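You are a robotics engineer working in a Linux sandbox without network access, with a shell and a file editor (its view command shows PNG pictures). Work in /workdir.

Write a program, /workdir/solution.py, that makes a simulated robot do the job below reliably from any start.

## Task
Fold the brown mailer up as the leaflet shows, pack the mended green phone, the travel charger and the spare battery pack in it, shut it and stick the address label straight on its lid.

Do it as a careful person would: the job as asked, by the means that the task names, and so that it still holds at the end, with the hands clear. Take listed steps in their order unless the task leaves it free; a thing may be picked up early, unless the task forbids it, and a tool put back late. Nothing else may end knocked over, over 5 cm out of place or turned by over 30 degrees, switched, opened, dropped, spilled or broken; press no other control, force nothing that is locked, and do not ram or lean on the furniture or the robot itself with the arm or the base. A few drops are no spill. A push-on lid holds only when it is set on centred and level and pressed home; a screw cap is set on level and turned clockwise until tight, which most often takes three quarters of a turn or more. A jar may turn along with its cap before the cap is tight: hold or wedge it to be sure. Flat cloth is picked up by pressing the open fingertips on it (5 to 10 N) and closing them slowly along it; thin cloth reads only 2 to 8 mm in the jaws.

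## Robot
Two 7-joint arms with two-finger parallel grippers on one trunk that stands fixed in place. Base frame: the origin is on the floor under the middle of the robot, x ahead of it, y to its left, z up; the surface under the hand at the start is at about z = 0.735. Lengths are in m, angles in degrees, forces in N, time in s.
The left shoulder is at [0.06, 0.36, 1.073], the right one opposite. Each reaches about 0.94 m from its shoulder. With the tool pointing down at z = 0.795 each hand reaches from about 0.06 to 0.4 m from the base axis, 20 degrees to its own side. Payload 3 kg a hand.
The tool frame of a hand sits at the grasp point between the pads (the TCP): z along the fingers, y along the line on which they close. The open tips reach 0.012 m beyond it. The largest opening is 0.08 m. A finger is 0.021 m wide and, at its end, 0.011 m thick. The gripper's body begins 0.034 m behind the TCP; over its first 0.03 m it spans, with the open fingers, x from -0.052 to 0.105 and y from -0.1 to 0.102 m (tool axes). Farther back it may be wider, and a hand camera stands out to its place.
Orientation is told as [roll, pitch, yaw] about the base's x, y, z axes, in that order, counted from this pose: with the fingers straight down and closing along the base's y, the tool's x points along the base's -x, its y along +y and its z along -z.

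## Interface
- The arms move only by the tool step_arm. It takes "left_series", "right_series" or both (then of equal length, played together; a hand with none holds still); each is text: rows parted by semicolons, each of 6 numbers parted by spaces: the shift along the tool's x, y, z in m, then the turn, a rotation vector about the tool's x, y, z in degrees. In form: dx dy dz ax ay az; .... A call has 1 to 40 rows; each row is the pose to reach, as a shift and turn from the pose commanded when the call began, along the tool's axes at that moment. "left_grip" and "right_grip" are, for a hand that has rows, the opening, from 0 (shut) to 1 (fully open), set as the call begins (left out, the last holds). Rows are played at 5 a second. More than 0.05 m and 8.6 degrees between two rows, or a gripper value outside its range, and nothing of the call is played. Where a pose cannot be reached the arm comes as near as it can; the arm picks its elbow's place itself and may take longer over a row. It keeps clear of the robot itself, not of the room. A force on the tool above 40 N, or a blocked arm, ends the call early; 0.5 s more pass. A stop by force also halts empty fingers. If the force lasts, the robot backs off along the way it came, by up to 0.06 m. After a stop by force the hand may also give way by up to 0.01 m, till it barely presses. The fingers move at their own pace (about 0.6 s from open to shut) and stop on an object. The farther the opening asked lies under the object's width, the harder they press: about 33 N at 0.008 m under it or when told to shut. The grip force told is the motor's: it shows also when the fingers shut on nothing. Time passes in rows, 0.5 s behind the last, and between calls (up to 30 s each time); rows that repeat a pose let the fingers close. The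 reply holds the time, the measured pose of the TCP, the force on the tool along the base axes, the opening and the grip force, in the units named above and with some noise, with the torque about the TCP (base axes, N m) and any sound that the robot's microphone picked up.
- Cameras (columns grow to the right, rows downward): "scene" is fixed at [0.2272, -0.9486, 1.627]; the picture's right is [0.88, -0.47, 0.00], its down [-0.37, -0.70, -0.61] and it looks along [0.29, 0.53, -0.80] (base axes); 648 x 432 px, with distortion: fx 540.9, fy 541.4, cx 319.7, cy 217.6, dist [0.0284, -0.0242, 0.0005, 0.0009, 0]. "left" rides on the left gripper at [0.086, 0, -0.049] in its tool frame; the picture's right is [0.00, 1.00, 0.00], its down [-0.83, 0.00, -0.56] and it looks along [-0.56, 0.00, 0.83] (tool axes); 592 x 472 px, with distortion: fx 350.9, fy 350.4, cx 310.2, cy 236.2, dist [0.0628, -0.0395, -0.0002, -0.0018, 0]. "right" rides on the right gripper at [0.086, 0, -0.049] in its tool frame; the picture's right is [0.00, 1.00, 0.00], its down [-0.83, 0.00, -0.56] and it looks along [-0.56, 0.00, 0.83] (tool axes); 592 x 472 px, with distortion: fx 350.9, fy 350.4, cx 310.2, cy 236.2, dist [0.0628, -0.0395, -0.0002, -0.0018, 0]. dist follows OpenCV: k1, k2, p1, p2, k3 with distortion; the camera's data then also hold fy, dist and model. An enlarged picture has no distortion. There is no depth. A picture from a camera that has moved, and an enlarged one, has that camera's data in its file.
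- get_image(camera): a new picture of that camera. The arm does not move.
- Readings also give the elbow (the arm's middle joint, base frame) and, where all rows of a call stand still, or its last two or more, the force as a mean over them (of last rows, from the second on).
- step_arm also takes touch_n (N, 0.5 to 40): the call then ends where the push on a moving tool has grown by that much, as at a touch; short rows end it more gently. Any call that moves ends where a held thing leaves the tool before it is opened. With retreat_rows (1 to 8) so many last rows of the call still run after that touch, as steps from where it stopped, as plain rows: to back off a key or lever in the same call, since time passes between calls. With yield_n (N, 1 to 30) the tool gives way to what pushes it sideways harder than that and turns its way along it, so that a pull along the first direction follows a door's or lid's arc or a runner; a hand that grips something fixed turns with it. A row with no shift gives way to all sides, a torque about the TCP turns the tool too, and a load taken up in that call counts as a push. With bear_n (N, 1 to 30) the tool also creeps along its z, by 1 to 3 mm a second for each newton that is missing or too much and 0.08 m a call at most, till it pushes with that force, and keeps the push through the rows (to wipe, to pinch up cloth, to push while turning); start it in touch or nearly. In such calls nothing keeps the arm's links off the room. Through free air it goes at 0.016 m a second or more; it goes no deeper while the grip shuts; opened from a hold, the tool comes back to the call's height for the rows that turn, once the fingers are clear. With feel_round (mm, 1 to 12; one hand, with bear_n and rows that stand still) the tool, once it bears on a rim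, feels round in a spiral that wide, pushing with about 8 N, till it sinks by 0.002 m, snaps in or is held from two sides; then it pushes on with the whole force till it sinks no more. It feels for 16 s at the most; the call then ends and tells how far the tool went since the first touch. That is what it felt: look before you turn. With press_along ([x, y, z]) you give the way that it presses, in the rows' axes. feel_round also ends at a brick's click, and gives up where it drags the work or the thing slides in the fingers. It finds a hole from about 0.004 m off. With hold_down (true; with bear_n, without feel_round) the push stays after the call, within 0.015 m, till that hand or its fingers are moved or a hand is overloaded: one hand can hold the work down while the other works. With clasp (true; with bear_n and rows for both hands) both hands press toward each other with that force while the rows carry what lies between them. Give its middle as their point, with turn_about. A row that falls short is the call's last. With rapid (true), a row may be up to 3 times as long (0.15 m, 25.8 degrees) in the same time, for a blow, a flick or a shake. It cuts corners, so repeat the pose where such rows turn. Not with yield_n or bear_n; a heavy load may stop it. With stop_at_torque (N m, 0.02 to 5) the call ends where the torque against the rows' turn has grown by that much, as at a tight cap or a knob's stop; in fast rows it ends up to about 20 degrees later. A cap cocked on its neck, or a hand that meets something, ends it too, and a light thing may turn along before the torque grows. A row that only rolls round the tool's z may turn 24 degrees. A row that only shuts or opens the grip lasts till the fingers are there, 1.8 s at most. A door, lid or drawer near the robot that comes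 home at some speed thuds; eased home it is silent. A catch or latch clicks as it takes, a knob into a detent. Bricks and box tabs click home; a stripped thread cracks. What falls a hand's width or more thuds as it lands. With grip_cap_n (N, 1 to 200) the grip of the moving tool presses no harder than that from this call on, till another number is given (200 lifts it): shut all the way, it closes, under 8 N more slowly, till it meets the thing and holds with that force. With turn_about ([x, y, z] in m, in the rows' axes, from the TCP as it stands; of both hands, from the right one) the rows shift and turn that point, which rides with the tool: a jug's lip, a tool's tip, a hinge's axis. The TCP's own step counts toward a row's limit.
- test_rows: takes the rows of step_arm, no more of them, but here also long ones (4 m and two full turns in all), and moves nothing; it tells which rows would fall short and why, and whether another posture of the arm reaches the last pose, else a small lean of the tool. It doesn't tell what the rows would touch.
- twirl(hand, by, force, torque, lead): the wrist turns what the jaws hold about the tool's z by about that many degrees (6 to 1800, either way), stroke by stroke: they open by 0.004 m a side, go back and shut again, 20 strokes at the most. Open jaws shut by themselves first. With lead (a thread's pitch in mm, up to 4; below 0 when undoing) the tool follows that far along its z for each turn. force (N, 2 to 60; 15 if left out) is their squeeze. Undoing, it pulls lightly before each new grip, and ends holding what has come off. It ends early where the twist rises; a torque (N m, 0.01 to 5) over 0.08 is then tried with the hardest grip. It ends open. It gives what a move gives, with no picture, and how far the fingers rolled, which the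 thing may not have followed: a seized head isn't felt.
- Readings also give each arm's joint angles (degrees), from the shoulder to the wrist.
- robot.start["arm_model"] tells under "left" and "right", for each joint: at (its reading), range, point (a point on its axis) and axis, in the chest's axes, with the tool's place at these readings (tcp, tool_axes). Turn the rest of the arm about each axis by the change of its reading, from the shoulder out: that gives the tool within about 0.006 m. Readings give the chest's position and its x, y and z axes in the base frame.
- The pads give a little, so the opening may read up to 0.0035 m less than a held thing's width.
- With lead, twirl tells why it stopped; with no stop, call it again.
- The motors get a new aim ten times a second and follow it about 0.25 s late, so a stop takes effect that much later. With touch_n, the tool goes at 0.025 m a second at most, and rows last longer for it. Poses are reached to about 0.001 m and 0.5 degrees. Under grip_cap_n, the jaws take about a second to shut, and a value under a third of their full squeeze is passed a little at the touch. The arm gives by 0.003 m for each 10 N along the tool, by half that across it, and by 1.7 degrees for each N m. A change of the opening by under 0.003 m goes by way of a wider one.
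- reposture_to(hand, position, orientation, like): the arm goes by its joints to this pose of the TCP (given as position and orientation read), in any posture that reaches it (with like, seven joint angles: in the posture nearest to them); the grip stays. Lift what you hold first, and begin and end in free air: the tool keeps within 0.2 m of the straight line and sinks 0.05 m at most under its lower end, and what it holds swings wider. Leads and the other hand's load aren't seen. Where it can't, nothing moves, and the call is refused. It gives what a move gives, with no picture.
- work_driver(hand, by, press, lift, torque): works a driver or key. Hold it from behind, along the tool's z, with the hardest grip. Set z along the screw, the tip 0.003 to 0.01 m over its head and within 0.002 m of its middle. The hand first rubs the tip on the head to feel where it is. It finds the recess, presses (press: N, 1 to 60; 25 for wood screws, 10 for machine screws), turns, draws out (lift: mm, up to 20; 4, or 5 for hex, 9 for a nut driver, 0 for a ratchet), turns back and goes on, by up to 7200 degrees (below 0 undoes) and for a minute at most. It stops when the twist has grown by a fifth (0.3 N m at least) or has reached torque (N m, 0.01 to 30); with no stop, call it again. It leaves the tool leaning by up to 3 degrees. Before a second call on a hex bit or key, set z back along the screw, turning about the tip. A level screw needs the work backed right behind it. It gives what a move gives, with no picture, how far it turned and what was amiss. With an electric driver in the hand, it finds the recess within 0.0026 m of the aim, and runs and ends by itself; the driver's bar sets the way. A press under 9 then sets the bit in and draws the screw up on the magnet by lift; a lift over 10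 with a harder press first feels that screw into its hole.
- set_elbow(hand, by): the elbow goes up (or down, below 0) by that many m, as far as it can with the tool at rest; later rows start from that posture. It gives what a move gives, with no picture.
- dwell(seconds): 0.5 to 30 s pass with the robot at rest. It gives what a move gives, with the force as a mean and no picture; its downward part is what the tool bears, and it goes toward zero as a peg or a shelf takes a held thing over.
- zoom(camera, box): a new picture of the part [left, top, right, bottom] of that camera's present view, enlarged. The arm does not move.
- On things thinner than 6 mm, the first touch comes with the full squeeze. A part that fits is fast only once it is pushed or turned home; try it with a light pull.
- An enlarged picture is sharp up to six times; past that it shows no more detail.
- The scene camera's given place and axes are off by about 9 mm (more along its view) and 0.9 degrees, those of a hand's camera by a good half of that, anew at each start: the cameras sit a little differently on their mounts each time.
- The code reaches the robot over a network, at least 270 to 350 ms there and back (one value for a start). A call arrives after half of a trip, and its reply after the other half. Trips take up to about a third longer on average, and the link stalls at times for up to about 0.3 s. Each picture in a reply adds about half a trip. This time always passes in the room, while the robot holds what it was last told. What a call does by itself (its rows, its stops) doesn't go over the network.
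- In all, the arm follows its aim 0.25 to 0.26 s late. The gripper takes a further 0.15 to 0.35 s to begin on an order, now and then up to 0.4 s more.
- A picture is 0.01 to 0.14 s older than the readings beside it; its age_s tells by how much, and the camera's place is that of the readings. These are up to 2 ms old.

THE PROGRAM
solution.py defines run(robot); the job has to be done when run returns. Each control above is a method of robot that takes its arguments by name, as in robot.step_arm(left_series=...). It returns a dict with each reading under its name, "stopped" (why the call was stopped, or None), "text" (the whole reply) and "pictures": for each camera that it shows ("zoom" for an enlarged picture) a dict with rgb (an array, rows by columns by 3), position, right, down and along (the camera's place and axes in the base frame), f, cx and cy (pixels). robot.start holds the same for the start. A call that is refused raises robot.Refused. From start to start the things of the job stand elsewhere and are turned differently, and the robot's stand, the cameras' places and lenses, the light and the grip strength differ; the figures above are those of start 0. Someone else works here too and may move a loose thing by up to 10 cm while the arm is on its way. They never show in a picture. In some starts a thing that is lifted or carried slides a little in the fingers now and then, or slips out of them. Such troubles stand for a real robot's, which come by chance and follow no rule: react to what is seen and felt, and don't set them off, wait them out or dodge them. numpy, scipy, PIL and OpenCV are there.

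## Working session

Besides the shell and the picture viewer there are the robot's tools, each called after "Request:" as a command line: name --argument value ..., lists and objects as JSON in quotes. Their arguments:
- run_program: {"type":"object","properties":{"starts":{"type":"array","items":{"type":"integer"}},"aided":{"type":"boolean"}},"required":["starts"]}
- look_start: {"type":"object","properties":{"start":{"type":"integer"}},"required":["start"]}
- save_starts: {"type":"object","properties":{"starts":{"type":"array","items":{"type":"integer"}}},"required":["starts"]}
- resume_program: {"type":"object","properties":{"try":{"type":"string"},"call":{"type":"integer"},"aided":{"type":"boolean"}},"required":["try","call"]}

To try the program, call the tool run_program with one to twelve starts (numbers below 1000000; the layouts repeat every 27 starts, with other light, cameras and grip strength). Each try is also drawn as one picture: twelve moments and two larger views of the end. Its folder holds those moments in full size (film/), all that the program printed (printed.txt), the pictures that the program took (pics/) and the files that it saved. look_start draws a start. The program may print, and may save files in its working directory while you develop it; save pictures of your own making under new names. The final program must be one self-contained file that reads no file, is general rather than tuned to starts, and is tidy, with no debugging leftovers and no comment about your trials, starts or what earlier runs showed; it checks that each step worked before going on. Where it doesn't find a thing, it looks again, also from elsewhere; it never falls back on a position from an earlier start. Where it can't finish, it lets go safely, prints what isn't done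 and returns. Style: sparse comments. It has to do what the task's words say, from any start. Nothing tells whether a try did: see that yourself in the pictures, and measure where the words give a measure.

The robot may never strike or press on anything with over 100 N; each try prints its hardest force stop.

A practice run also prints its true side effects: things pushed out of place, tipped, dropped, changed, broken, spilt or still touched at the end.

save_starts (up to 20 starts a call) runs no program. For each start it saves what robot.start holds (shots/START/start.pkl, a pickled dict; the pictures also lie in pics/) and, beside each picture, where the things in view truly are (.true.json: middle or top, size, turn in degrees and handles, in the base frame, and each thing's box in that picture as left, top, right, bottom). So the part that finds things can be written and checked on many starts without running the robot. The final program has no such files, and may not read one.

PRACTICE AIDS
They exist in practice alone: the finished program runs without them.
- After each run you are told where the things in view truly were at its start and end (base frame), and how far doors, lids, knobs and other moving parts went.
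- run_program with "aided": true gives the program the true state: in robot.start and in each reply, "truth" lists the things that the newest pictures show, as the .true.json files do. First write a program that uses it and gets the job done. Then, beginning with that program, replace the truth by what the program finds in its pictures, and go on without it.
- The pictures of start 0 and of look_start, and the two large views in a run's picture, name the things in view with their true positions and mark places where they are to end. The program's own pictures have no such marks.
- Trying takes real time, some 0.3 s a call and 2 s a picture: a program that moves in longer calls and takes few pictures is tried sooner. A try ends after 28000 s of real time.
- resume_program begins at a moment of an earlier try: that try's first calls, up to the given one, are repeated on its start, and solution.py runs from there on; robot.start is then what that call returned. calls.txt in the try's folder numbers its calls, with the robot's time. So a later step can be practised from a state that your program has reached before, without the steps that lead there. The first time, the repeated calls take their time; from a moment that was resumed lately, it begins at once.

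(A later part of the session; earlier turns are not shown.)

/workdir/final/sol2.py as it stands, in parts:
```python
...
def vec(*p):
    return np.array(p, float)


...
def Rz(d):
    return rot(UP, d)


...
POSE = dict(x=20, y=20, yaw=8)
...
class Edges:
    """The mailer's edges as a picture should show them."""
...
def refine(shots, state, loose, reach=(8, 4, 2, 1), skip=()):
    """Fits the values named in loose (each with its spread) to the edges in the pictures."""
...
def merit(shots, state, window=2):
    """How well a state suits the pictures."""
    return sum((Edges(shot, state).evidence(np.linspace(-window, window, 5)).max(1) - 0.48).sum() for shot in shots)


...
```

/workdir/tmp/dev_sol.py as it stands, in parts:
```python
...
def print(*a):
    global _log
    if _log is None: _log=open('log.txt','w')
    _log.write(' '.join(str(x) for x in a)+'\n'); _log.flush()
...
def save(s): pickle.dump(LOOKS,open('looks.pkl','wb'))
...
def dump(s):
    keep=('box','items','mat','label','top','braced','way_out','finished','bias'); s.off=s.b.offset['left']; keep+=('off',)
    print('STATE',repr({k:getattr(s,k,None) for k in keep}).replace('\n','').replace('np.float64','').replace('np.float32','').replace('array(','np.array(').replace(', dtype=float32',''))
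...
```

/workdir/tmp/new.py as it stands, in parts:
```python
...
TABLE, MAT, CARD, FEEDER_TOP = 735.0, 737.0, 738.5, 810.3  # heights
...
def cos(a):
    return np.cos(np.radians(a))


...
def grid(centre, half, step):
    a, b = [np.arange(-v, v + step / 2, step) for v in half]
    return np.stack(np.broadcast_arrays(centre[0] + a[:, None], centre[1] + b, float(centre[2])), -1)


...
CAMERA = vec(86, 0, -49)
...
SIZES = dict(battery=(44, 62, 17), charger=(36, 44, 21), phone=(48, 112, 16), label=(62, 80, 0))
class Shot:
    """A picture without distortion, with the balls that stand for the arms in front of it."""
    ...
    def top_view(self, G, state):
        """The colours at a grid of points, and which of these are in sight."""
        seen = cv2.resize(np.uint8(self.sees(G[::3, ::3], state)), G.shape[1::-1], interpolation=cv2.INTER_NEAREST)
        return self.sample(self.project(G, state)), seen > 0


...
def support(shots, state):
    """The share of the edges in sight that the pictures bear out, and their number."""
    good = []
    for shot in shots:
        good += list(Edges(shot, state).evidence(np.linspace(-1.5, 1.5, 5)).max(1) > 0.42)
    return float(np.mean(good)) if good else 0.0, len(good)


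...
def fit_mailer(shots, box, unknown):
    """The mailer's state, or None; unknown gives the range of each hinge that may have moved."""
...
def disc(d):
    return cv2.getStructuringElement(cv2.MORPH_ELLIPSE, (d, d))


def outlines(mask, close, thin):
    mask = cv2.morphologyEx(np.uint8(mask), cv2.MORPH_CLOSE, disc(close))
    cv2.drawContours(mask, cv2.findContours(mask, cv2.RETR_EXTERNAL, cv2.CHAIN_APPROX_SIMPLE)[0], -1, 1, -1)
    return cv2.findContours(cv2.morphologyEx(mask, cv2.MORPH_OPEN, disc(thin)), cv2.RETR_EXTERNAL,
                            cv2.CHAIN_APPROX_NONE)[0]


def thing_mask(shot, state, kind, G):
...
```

View /workdir/tmp/a76.png

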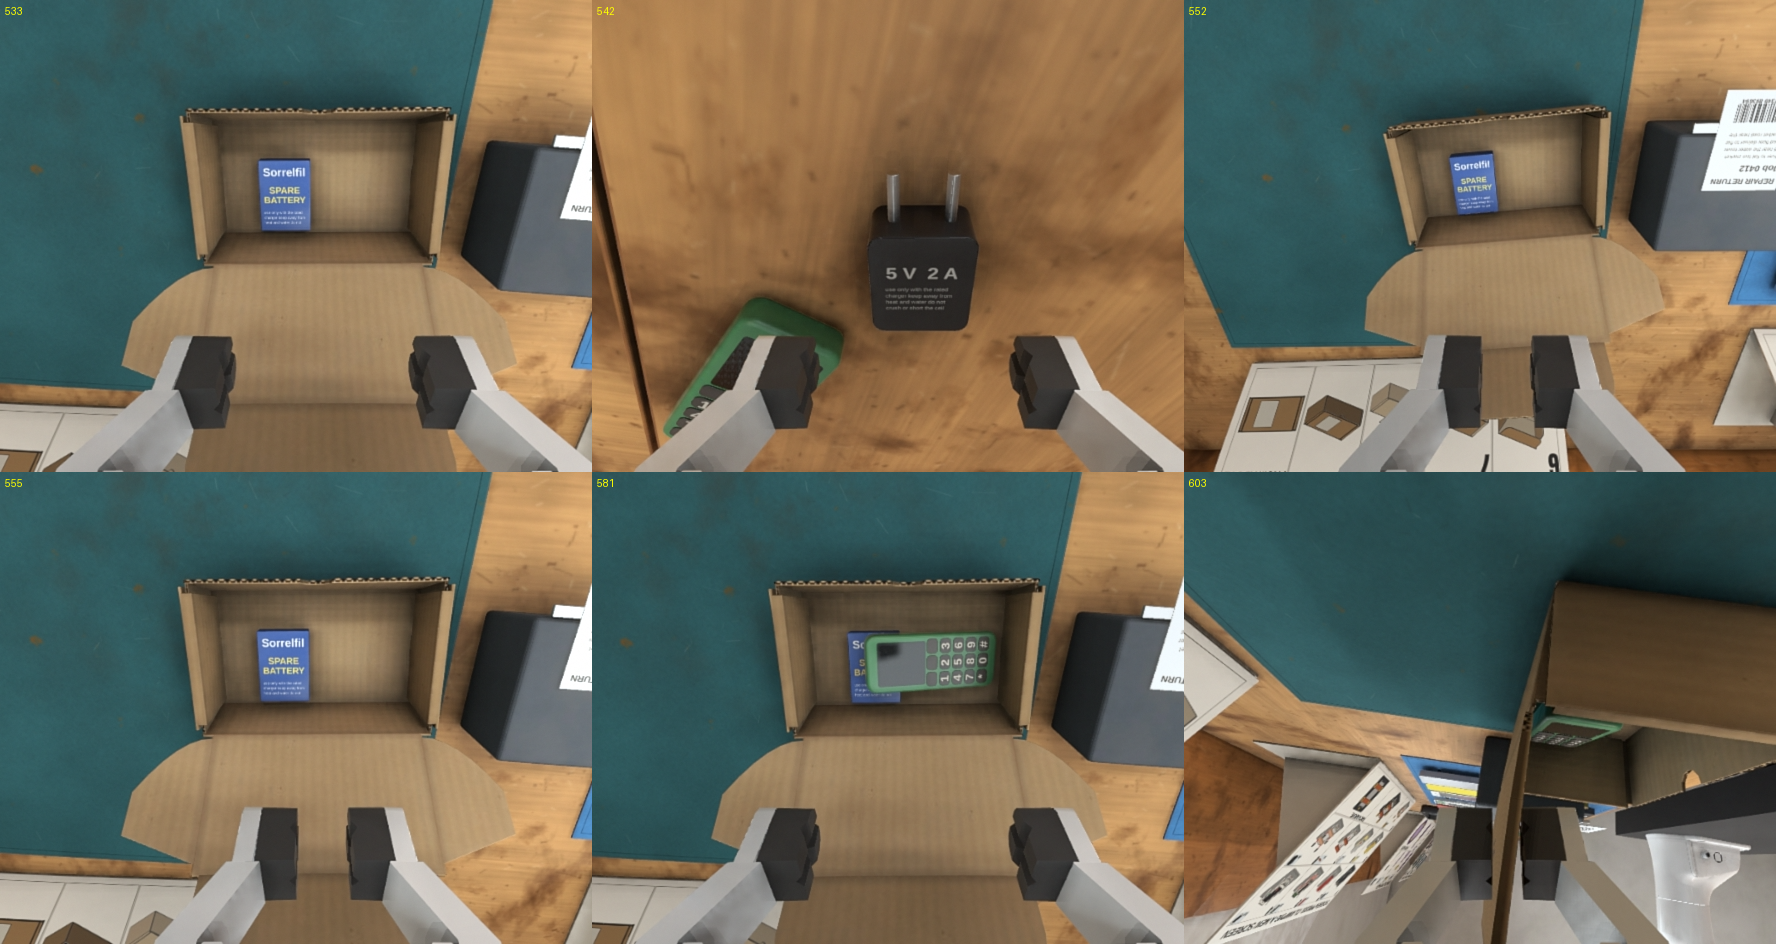

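View /workdir/tmp/a65.png

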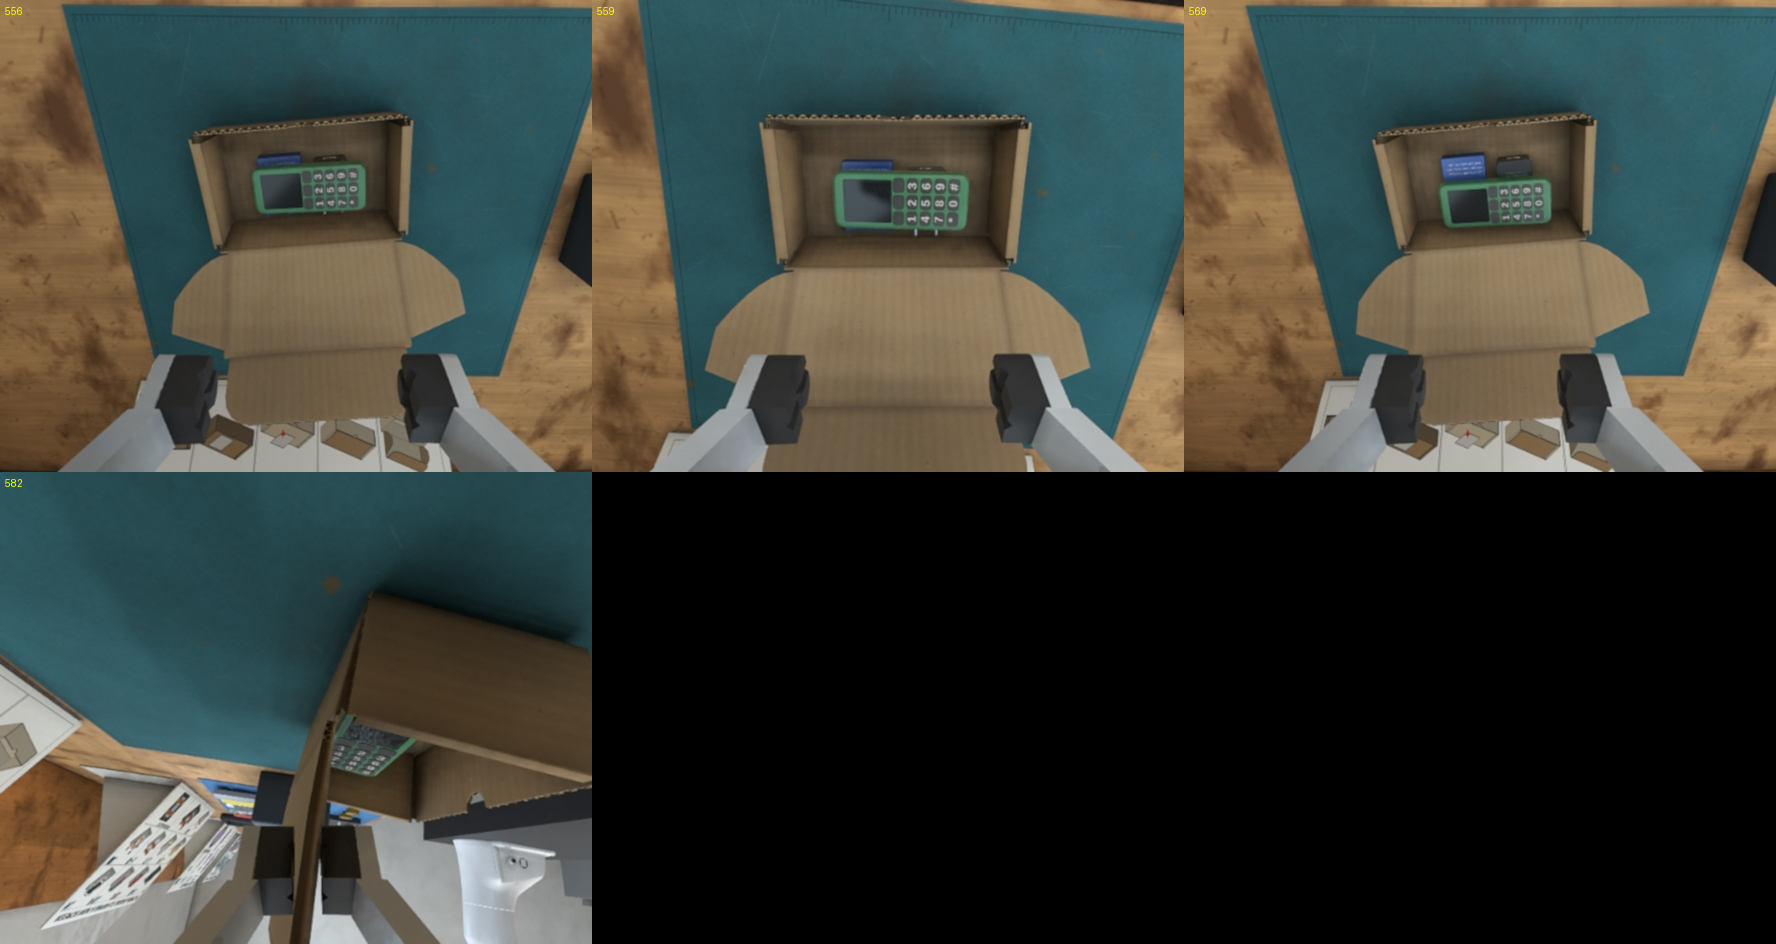

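```bash
cd /workdir; cat > tmp/off.py <<'E'
import json,glob,os,sys,time,numpy as np
from PIL import Image
exec(open(os.environ.get('SRC','/workdir/tmp/new.py')).read())
def load(run,n,width=50):
    d=json.load(open(f'/workdir/runs/{run}/pics/{n:03d}_right.json'));d['rgb']=np.array(Image.open(f'/workdir/runs/{run}/pics/{n:03d}_right.png').convert('RGB'))
    Rc=np.array([d['right'],d['down'],d['along']]).T
    Tc=np.array([[0,1,0],[-.829,0,-.559],[-.559,0,.829]]).T
    R=Rc@Tc.T;p=np.array(d['position'])*1000-R@CAMERA
    f=np.array([(0,g*(width/2+y),z,r) for g in(-1,1) for y,z,r in((6,4,11),(9,-8,13),(16,-22,15),(20,-34,16))])
    return Shot('right',d,np.c_[p+f[:,:3]@R.T,f[:,3]])
def nums(run): return sorted(int(os.path.basename(f)[:3]) for f in glob.glob(f'/workdir/runs/{run}/pics/*_right.png'))
def show(b): return None if b is None else {k:round(float(v),1) for k,v in b.items() if k in('x','y','yaw','FW','BW','L','TF','LLW','RLW')}
FOLDED=dict(FW=84.5,BW=85,L=-36,TF=15,LOW=90,LWT=89,LIW=91,ROW=90,RWT=89,RIW=91,LFE=89,LBE=89,RFE=89,RBE=89)
def card_of(run):
    s=load(run,nums(run)[1],80);r=s.rgb.reshape(-1,3);return r
E
cat > tmp/t65.py <<'E'
exec(open('/workdir/tmp/off.py').read())
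for run,a,b,c in(('109_start65',569,582,616),('109_start76',591,603,None)):
    box=dict(FOLDED,x=510,y=-340,yaw=-85)
    box=fit_mailer([load(run,a)],box,dict(L=(-70,10)));print(run,show(box),support([load(run,a)],box))
    box['L']=98-box['BW'];s=load(run,b,2);t=time.time()
    print(' prior support',support([s],box))
    f=fit_mailer([s],box,{});print(' after',show(f),f and support([s],f),time.time()-t)
    if c:
        s=load(run,c,60);g=fit_mailer([s],f or box,dict(L=(-60,105),LLW=(-20,120),RLW=(-20,120)));print(' end',show(g),g and support([s],g))
E
OMP_NUM_THREADS=1 python3 tmp/t65.py; sed -n 596,720p solution.py
```

```text
109_start65 {'FW': 84.5, 'BW': 84.5, 'L': -43.8, 'TF': 15.0, 'x': 513.8, 'y': -341.4, 'yaw': -85.1} (0.9620253164556962, 237)
 prior support (0.2850678733031674, 221)
 after {'FW': 84.5, 'BW': 84.5, 'L': 10.7, 'TF': 15.0, 'x': 501.2, 'y': -325.5, 'yaw': -84.2} (0.7046632124352331, 193) 2.474548578262329
 end {'FW': 84.5, 'BW': 84.5, 'L': 10.2, 'TF': 13.1, 'x': 493.3, 'y': -339.5, 'yaw': -105.6, 'LLW': 71.3, 'RLW': 49.1} (0.931899641577061, 279)
109_start76 {'FW': 84.5, 'BW': 84.5, 'L': -41.7, 'TF': 15.0, 'x': 503.4, 'y': -337.2, 'yaw': -84.5} (0.9356060606060606, 264)
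 prior support (0.4803921568627451, 204)
 after {'FW': 84.5, 'BW': 84.5, 'L': 12.2, 'TF': 15.0, 'x': 497.2, 'y': -345.0, 'yaw': -87.2} (0.812206572769953, 213) 2.8117284774780273


class Edges:
    """The mailer's edges as a picture should show them."""

    def __init__(self, shot, state, skip=()):
        Rs, ts = placed(state)
        C = shot.pose(state)[0]
        k = RIM[:, 0].astype(int)
        R = Rs[k]
        self.shot = shot
        out = (R[:, :, :2] @ RIM[:, 3:, None])[..., 0]
        face = R[:, :, 2]
        along = np.cross(face, out)
        P = (R[:, :, :2] @ RIM[:, 1:3, None])[..., 0] + ts[k]
        ray = (P - C) / np.linalg.norm(P - C, axis=1, keepdims=True)
        n = np.cross(along, ray)
        length = np.linalg.norm(n, axis=1)
        n *= (np.sign((n * out).sum(1)) / (length + 1e-9))[:, None]
        side = 1.5 * np.sign((n * face).sum(1))
        P = P + face * side[:, None]
        far = np.linalg.norm(P - C, axis=1)
        front = first_hit(C, P - n, Rs, ts)
        behind, t = first_hit(C, P + n * 3.5, Rs, ts)
        depth = (t - 1) * far
        keep = ((length > 0.3) & ((front[0] == k) | ((front[1] - 1) * far > -5)) & (depth > 7) & shot.sees(P, state)
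                & ~np.isin(k, skip))
        self.k = k[keep]
        self.local = np.c_[RIM[:, 1:3], side][keep]
        self.P = P[keep]
        self.n = n[keep]
        self.free = behind[keep] < 0
        self.uv = shot.project(self.P, state)
        self.step = shot.project(self.P + self.n, state) - self.uv

    def shifts(self, state, frames):
        """How many millimetres each edge point lies farther out in another state."""
        P = (frames[0][self.k] @ self.local[..., None])[..., 0] + frames[1][self.k]
        return ((self.shot.project(P, state) - self.uv) * self.step).sum(1) / (self.step ** 2).sum(1)

    def evidence(self, t):
        """How much like the card's edge the picture looks at the offsets t."""
        if not len(self.k):
            return np.zeros((0, len(t)))
        pixel = 1 / np.linalg.norm(self.step, axis=1)
        w = np.maximum(pixel, 0.6)[:, None]
        a, b = [self.shot.sample(self.uv[:, None] + self.step[:, None] * (t + d)[..., None]) for d in (-w, w)]
        e = np.linalg.norm(a - b, axis=2) / (np.linalg.norm(a + b, axis=2) / 2 + 0.15)
        return e / (e + 0.12) + 0.25 * np.where(self.free[:, None], warmth(a) - warmth(b), 0) * np.minimum(1, e * 4)


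def refine(shots, state, loose, reach=(8, 4, 2, 1), skip=()):
    """Fits the values named in loose (each with its spread) to the edges in the pictures."""
    start = dict(state)
    state = dict(state)
    keys = list(loose)
    spread = np.array([loose[k] for k in keys], float)
    for sigma in reach:
        t = np.linspace(-2.5, 2.5, 41) * sigma
        J, found, weight = [], [], []
        tries = [{**state, k: state.get(k, 0) + 0.05} for k in keys]
        tries = [(v, placed(v)) for v in tries]
        for shot in shots:
            E = Edges(shot, state, skip)
            e = E.evidence(t)
            best = (e * np.exp(-t ** 2 / sigma ** 2 / 8)).argmax(1)
            near = np.abs(t - t[best, None]) < max(1.5, sigma / 3)
            w = np.maximum(e - e[np.arange(len(e)), best, None] * 0.7, 0) * near + 1e-9
            found.append(w @ t / w.sum(1))
            weight.append(np.maximum(e[np.arange(len(e)), best] - 0.2, 0) ** 2)
            J.append(np.array([E.shifts(*v) / 0.05 for v in tries]).T)
        J, found, weight = np.vstack(J), np.hstack(found), np.hstack(weight)
        off = np.array([state.get(k, 0) - start.get(k, 0) for k in keys])
        d = off * 0
        for scale in (3, 2, 1, 0.6, 0.5):
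            w = weight / (1 + ((found - J @ d) / scale / sigma) ** 2) ** 2 / sigma
            d = np.linalg.solve(J.T @ (J * w[:, None]) + np.diag(spread ** -2), J.T @ (w * found) - off / spread ** 2)
        state.update({k: state.get(k, 0) + v for k, v in zip(keys, d)})
    return state


def support(shots, state):
    """The share of the edges in sight that the pictures bear out, and their number."""
    good = []
    for shot in shots:
        good += list(Edges(shot, state).evidence(np.linspace(-1.5, 1.5, 5)).max(1) > 0.42)
    return float(np.mean(good)) if good else 0.0, len(good)


def search(shots, state, reach, turn, step, skip=()):
    """Tries the mailer's outline all over a square and a range of turns."""
    shifts = np.float32(grid((0, 0, 0), (reach, reach), step).reshape(-1, 1, 3))
    best = []
    warm = [cv2.GaussianBlur(warmth(shot.rgb), (0, 0),
                             2 * shot.K[0, 0] / norm(shot.C - vec(state['x'], state['y'], CARD))) for shot in shots]
    for yaw in state['yaw'] + np.arange(-turn, turn + 1, 4):
        guess = {**state, 'yaw': yaw}
        score = np.zeros(len(shifts))
        for shot, image in zip(shots, warm):
            E = Edges(shot, guess, skip)
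            P, n = E.P[E.free][::2], E.n[E.free][::2]
            if not len(P):
                continue
            a, b = [np.float32(shot.project(shifts + P + n * d, state)) for d in (-step * 0.8, step * 0.8)]
            score += ((cv2.remap(image, a, None, cv2.INTER_LINEAR) - cv2.remap(image, b, None, cv2.INTER_LINEAR))
                      * shot.inside(a) * shot.inside(b)).sum(1)
        dx, dy, _ = shifts[score.argmax(), 0]
        best.append((score.max(), {**guess, 'x': state['x'] + dx, 'y': state['y'] + dy}))
    return max(best, key=lambda v: v[0])[1]


def merit(shots, state, window=2):
    """How well a state suits the pictures."""
    return sum((Edges(shot, state).evidence(np.linspace(-window, window, 5)).max(1) - 0.48).sum() for shot in shots)


def scan(shots, state, name, lo, hi):
    """The angle of one hinge that suits the pictures best."""
    lever = {'BW': 215, 'L': 150, 'LOW': 126, 'ROW': 126}.get(name, 60)
    now = state.get(name, 0)
    return max(span(lo, hi, 220 / lever),
               key=lambda a: merit(shots, {**state, name: a}, 2.5) - min(abs(a - now), 30) * 0.06)


def apart(a, b):
```

```bash
cd /workdir; cat > tmp/t65b.py <<'E'
exec(open('/workdir/tmp/off.py').read())
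def lidpic(run):
    ns=nums(run)
    for i,n in enumerate(ns):
        d=json.load(open(f'/workdir/runs/{run}/pics/{n:03d}_right.json'))
        if n>450 and d['position'][2]<.89 and d['along'][2]>-.55 and d['along'][1]>.8: return ns[i-1],n,ns[i+1]
def draw(s,b,col):
    E=Edges(s,b)
    for u,v in E.uv: cv2.circle(im,(int(u),int(v)),1,col,-1)
runs=[os.path.basename(r) for r in sorted(glob.glob('/workdir/runs/10[679]_start*'))]
ims=[]
for run in runs[int(sys.argv[1])::2]:
    q=lidpic(run)
    if not q: print(run,'none');continue
    a,b,c=q
    box=fit_mailer([load(run,a)],dict(FOLDED,x=510,y=-340,yaw=-85),dict(L=(-70,10)))
    if not box: print(run,'nofit');continue
    L0=box['L'];box['L']=98-box['BW'];s=load(run,b,2)
    f=fit_mailer([s],box,{})
    e=fit_mailer([load(run,c,40)],dict(f or box,LLW=92,RLW=92),dict(RLW=(0,120)))
    def rel(g):
        if not g: return None
        d=Rz(box['yaw']).T@vec(g['x']-box['x'],g['y']-box['y'],0);return '%5.1f %5.1f %5.1f L%3.0f'%(d[0],d[1],g['yaw']-box['yaw'],g['L'])
    print(run,b,'L0 %.0f'%L0,'fit',rel(f),f and '%.2f'%support([s],f)[0],'| next',rel(e),flush=True)
E
(OMP_NUM_THREADS=1 python3 tmp/t65b.py 0 > tmp/o0.txt 2>&1 & OMP_NUM_THREADS=1 python3 tmp/t65b.py 1 > tmp/o1.txt 2>&1; wait); sort tmp/o0.txt tmp/o1.txt
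```

```text
106_start20 600 L0 -38 fit   9.2   8.3  -2.0 L 12 0.91 | next   8.4   5.6   1.1 L 15
106_start21 607 L0 -40 fit  -5.1  11.0  -5.4 L 12 0.99 | next   5.4   9.8  -3.7 L 17
107_start22 none
107_start23 648 L0 -40 fit   1.9  -4.0  -0.5 L 14 0.90 | next  13.9   4.0   2.2 L 16
107_start24 592 L0 -37 fit   1.7 -11.4   1.9 L 14 0.95 | next   6.2   8.0   0.2 L 17
107_start25 607 L0 -38 fit   5.3   1.8  -4.9 L  6 0.89 | next   5.9   7.7  -4.6 L 16
107_start26 686 L0 -41 fit -14.1  -7.2  -1.3 L  8 0.91 | next   3.4   5.9   0.5 L  7
107_start54 709 L0 -37 fit   3.3   0.8  -2.6 L 10 0.97 | next  12.2   9.1   1.0 L 16
107_start55 870 L0 -54 fit  -5.4   3.6  -3.3 L 13 0.91 | next   6.5   7.0   1.7 L 17
107_start56 705 L0 -41 fit -13.5 -16.4   0.8 L 11 0.91 | next   7.1  11.0  -3.1 L 16
107_start57 561 L0 -38 fit   3.9  -1.8   1.7 L 14 0.93 | next   6.2   7.8   1.3 L 17
107_start59 617 L0 -44 fit  -3.7  11.4  -4.0 L 11 0.90 | next   5.9  14.6  -3.6 L  8
107_start62 599 L0 -35 fit   0.4  -3.4   0.8 L 14 0.95 | next  12.0   6.6   0.9 L 16
107_start64 625 L0 -38 fit   9.4   3.5  -2.8 L 13 0.77 | next  12.9   5.5   2.3 L 15
109_start103 642 L0 -37 fit   8.0   5.2  -0.3 L 14 0.96 | next   7.9  10.5   0.9 L 17
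109_start49 673 L0 -43 fit  -2.8   8.3  -4.2 L 11 0.93 | next   1.7   7.8  -2.8 L  7
109_start58 621 L0 -35 fit  -0.5  -2.9  -1.9 L  6 0.94 | next   8.1   3.8  -1.5 L  5
109_start60 593 L0 -48 fit  13.8   6.6  -0.8 L 13 0.88 | next   6.5  12.3  -0.9 L 17
109_start61 570 L0 -41 fit  -7.7  -2.0  -1.7 L 12 0.98 | next  -0.4   6.0   0.1 L 18
109_start63 610 L0 -38 fit  -8.7  -4.5  -0.2 L 15 0.96 | next   8.4   7.0   0.8 L 17
109_start65 582 L0 -44 fit -16.9 -11.2   0.9 L 11 0.70 | next  -4.5 -19.8 -20.6 L 10
109_start67 655 L0 -37 fit  -8.5  -9.1   0.7 L 12 0.95 | next   8.1   6.4  -1.3 L 16
109_start70 663 L0 -36 fit  -3.6  -4.0   3.4 L 17 0.73 | next  12.6   7.9   1.3 L 15
109_start71 616 L0 -36 fit  -9.6  -9.7   1.1 L 11 0.89 | next   5.9  10.3  -1.8 L 16
109_start73 655 L0 -54 fit -10.4  -0.7  -2.6 L 13 0.92 | next   2.0   9.1   1.4 L 18
109_start76 603 L0 -42 fit   7.3  -6.8  -2.7 L 12 0.81 | next  -2.3  -3.2  -1.3 L 16
```

```bash
cd /workdir; cat > tmp/t65c.py <<'E'
exec(open('/workdir/tmp/off.py').read())
ims=[]
for run,a,b in(('109_start65',569,582),('109_start70',651,663),('109_start76',591,603)):
    ns=nums(run);a=ns[ns.index(b)-1]
    box=fit_mailer([load(run,a)],dict(FOLDED,x=510,y=-340,yaw=-85),dict(L=(-70,10)))
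    box['L']=98-box['BW'];s=load(run,b,2)
    def rel(g):
        d=Rz(box['yaw']).T@vec(g['x']-box['x'],g['y']-box['y'],0);return '%5.1f %5.1f %5.1f L%3.0f'%(d[0],d[1],g['yaw']-box['yaw'],g['L'])
    res=[]
    for dx in(-12,0,12):
      for dy in(-24,-12,0,12):
        for da in(-18,-9,0,9):
            c=Rz(box['yaw'])@vec(dx,dy,0);g=dict(box,x=box['x']+c[0],y=box['y']+c[1],yaw=box['yaw']+da)
            g=refine([s],g,POSE|dict(L=4),(8,5,3,2,1));res.append((merit([s],g),support([s],g),g,(dx,dy,da)))
    res.sort(key=lambda r:-r[0])
    for m,su,g,i in res[:5]: print(run,'%.0f %.2f'%(m,su[0]),rel(g),i)
    f=fit_mailer([s],box,{});print('  fit',rel(f),'%.0f'%merit([s],f))
    im=np.uint8(s.rgb*255).copy()
    for g,col in((f,(255,0,0)),(res[0][2],(0,255,0))):
        for u,v in Edges(s,g).uv: cv2.circle(im,(int(u),int(v)),1,col,-1)
    ims.append(im)
Image.fromarray(np.hstack(ims)).save('/workdir/tmp/ov.png')
E
OMP_NUM_THREADS=1 python3 tmp/t65c.py
```

```text
109_start65 34 0.75 -11.6  -1.9  -9.4 L 13 (12, 12, -18)
109_start65 34 0.76 -11.9  -2.8  -8.6 L 14 (0, 12, -18)
109_start65 34 0.76 -11.9  -2.8  -8.6 L 14 (0, 0, -18)
109_start65 34 0.76 -11.9  -2.9  -8.6 L 14 (12, 0, -18)
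109_start65 34 0.75 -11.8  -2.8  -8.7 L 14 (12, -12, -18)
  fit -16.9 -11.2   0.9 L 11 29
109_start70 37 0.67  -2.5   2.2  -0.9 L 12 (-12, 12, 9)
109_start70 37 0.67  -2.5   4.8  -2.0 L 13 (12, 12, -18)
109_start70 35 0.65  -2.4   6.1  -2.7 L 15 (12, 0, -18)
109_start70 35 0.75  -3.5  -4.4   3.7 L 17 (0, 0, 9)
109_start70 35 0.74  -3.5  -4.1   3.5 L 17 (-12, 0, 9)
  fit  -3.6  -4.0   3.4 L 17 34
109_start76 59 0.81   7.2  -6.7  -2.8 L 12 (0, -12, 9)
109_start76 59 0.81   7.2  -6.8  -2.7 L 12 (12, -12, 0)
109_start76 59 0.81   7.2  -6.8  -2.7 L 12 (0, -12, 0)
109_start76 59 0.81   7.2  -6.8  -2.7 L 12 (0, -24, 0)
109_start76 59 0.81   7.2  -6.8  -2.7 L 12 (-12, -24, 0)
  fit   7.3  -6.8  -2.7 L 12 67
```

View /workdir/tmp/ov.png

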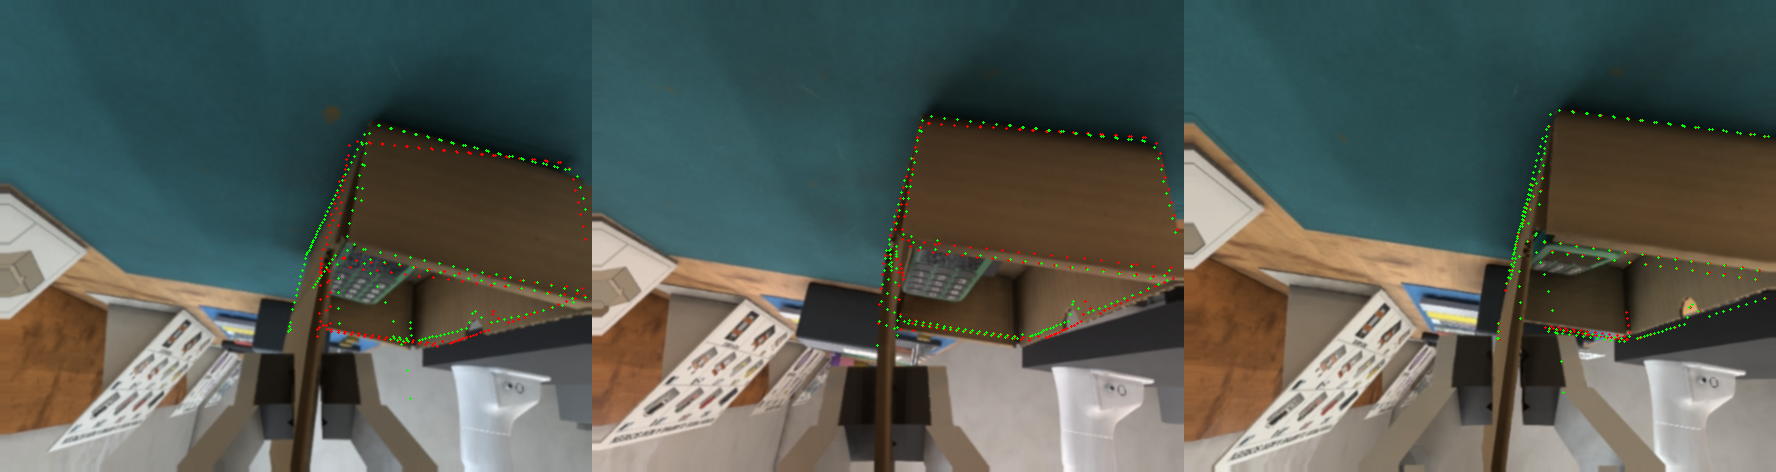

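```bash
cd /workdir; grep -n "SIZES =" -A1 tmp/new.py; cat > tmp/tp.py <<'E'
exec(open('/workdir/tmp/off.py').read())
import pickle
A=pickle.load(open('/workdir/tmp/all.pkl','rb'))
runs=[os.path.basename(r) for r in sorted(glob.glob('/workdir/runs/10[679]_start*'))]
out=[]
for run in runs[int(sys.argv[1])::2]:
    S=int(run.split('start')[1]);t=A[S%27]['brown mailer'];b0=dict(x=t['centre'][0]*1000,y=t['centre'][1]*1000,yaw=t['yaw'])
    if S==22: continue
    ns=nums(run);G=vec(b0['x'],b0['y'],CARD)+grid((0,60,0),(70,150),10)@Rz(b0['yaw']).T
    card=np.median(np.vstack([rgb[seen] for rgb,seen in(load(run,n,80).top_view(G,b0) for n in ns[1:7])]),axis=0)
    row=[]
    for i,n in enumerate(ns):
        d=json.load(open(f'/workdir/runs/{run}/pics/{n:03d}_right.json'))
        if n>440 and abs(d['position'][2]-(.7585+.3*cos(10)))<.004 and abs(d['position'][1]+.34)<.05 and len(row)<6:
            s=load(run,n,60);box=fit_mailer([load(run,ns[i-1],60)],dict(FOLDED,x=510,y=-340,yaw=-85),dict(L=(-70,10)))
            if not box: continue
            box['card']=card;out.append((run,n,box));row.append(n)
    print(run,row,flush=True)
pickle.dump(out,open('/workdir/tmp/pk%s.pkl'%sys.argv[1],'wb'))
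E
(OMP_NUM_THREADS=1 python3 tmp/tp.py 0 > tmp/o0.txt 2>&1 & OMP_NUM_THREADS=1 python3 tmp/tp.py 1 > tmp/o1.txt 2>&1; wait); sort tmp/o0.txt tmp/o1.txt | tr '\n' ';'; cat > tmp/tp2.py <<'E'
exec(open('/workdir/tmp/off.py').read())
import pickle
D=sorted(pickle.load(open('/workdir/tmp/pk0.pkl','rb'))+pickle.load(open('/workdir/tmp/pk1.pkl','rb')),key=lambda d:d[:2])
last=None
for run,n,box in D:
    s=load(run,n,60);c=vec(box['x'],box['y'],CARD);r=[]
    for kind in('battery','charger','phone'):
        G=c+grid((0,2,38 if kind=='phone' else 20),(82,48),1)@Rz(box['yaw']).T
        mask=thing_mask(s,box,kind,G);A=np.prod(SIZES[kind][:2])
        old=max([cv2.contourArea(k) for k in outlines(mask,9,11)],default=0)/A
        r.append('%.2f'%old)
        if kind=='charger':
            m=cv2.morphologyEx(np.uint8(mask),cv2.MORPH_OPEN,disc(5))
            r.append('(%.2f)'%(max([cv2.contourArea(k) for k in outlines(m,9,11)],default=0)/A))
    print(('\n'+run+' ' if run!=last else ' | ')+' '.join(r),end='');last=run
E
OMP_NUM_THREADS=1 python3 tmp/tp2.py
```

```text
531:SIZES = dict(battery=(44, 62, 17), charger=(36, 44, 21), phone=(48, 112, 16), label=(62, 80, 0))
532-
106_start20 [529, 554, 578];106_start21 [534, 559, 584];107_start23 [576, 601, 625];107_start24 [518, 543, 569];107_start25 [516, 540, 558, 584];107_start26 [590, 616, 633, 663];107_start54 [636, 662, 686];107_start55 [771, 796, 821, 847];107_start56 [608, 632, 657, 683];107_start57 [489, 514, 539];107_start59 [544, 569, 594];107_start62 [526, 551, 577];107_start64 [552, 577, 603];109_start103 [546, 563, 593, 619, 742];109_start49 [599, 625, 651, 773];109_start58 [549, 574, 599, 730];109_start60 [520, 545, 570];109_start61 [498, 523, 548];109_start63 [537, 562, 588];109_start65 [508, 533, 559];109_start67 [562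, 579, 608, 633];109_start70 [566, 591, 609, 641];109_start71 [543, 568, 593];109_start73 [565, 591, 608, 633];109_start76 [533, 555, 581];
106_start20 0.97 0.00 (0.00) 0.00 | 0.98 0.91 (0.89) 0.00 | 0.00 0.00 (0.00) 0.96
106_start21 0.95 0.00 (0.00) 0.00 | 0.98 0.94 (0.93) 0.00 | 0.15 0.00 (0.00) 0.94
107_start23 0.96 0.00 (0.00) 0.00 | 0.96 1.05 (0.90) 0.00 | 0.00 0.00 (0.00) 0.93
107_start24 0.97 0.00 (0.00) 0.00 | 0.96 1.06 (0.92) 0.00 | 0.00 0.00 (0.00) 0.94
107_start25 0.97 1.81 (0.00) 0.00 | 0.98 0.95 (0.93) 0.00 | 0.98 1.01 (0.93) 0.00 | 0.00 0.00 (0.00) 0.98
107_start26 0.97 0.00 (0.00) 0.00 | 0.97 0.91 (0.90) 0.00 | 0.95 0.91 (0.90) 0.00 | 0.00 0.00 (0.00) 0.93
107_start54 0.96 1.80 (0.00) 0.00 | 0.96 0.94 (0.94) 0.00 | 0.00 0.00 (0.00) 0.96
107_start55 0.00 0.00 (0.00) 0.00 | 0.90 0.00 (0.00) 0.00 | 0.91 0.85 (0.84) 0.00 | 0.00 0.00 (0.00) 0.88
107_start56 0.00 0.00 (0.00) 0.00 | 0.93 0.00 (0.00) 0.00 | 0.94 0.90 (0.89) 0.00 | 0.00 0.10 (0.00) 0.91
107_start57 0.94 0.00 (0.00) 0.00 | 0.96 0.90 (0.89) 0.00 | 0.00 0.00 (0.00) 0.93
107_start59 0.93 0.00 (0.00) 0.00 | 0.93 0.98 (0.88) 0.00 | 0.00 0.00 (0.00) 0.91
107_start62 1.00 0.00 (0.00) 0.00 | 0.99 0.95 (0.93) 0.00 | 0.00 0.00 (0.00) 0.98
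107_start64 1.11 0.00 (0.00) 0.00 | 1.12 1.01 (1.00) 0.00 | 0.07 0.00 (0.00) 1.04
109_start103 0.98 0.00 (0.00) 0.00 | 0.95 1.80 (0.00) 0.00 | 0.97 0.94 (0.93) 0.00 | 0.00 0.00 (0.00) 0.94 | 0.00 0.00 (0.00) 0.00
109_start49 0.94 0.00 (0.00) 0.00 | 0.94 0.91 (0.90) 0.00 | 0.15 0.00 (0.00) 0.91 | 0.00 0.00 (0.00) 0.00
109_start58 1.02 0.00 (0.00) 0.00 | 1.01 0.98 (0.96) 0.00 | 0.00 0.00 (0.00) 0.99 | 0.00 0.00 (0.00) 0.00
109_start60 0.92 0.00 (0.00) 0.00 | 0.93 0.88 (0.87) 0.00 | 0.00 0.14 (0.00) 0.90
109_start61 0.96 0.00 (0.00) 0.00 | 0.95 0.89 (0.88) 0.00 | 0.00 0.00 (0.00) 0.91
109_start63 0.96 0.00 (0.00) 0.00 | 0.95 1.77 (0.90) 0.00 | 0.00 0.00 (0.00) 0.94
109_start65 0.95 0.00 (0.00) 0.00 | 0.93 0.89 (0.87) 0.00 | 0.00 0.00 (0.00) 0.92
109_start67 0.96 0.00 (0.00) 0.00 | 0.97 0.00 (0.00) 0.00 | 0.97 0.91 (0.90) 0.00 | 0.00 0.18 (0.00) 0.95
109_start70 0.97 0.00 (0.00) 0.00 | 0.99 0.94 (0.93) 0.00 | 0.99 0.94 (0.92) 0.00 | 0.00 0.00 (0.00) 0.97
109_start71 1.03 0.00 (0.00) 0.00 | 1.05 0.96 (0.94) 0.00 | 0.18 0.00 (0.00) 0.97
109_start73 0.89 0.00 (0.00) 0.00 | 0.90 0.86 (0.84) 0.00 | 0.89 0.86 (0.85) 0.00 | 0.00 0.00 (0.00) 0.88
109_start76 0.95 0.00 (0.00) 0.00 | 0.93 1.73 (0.00) 0.00 | 0.27 0.00 (0.00) 0.85
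```

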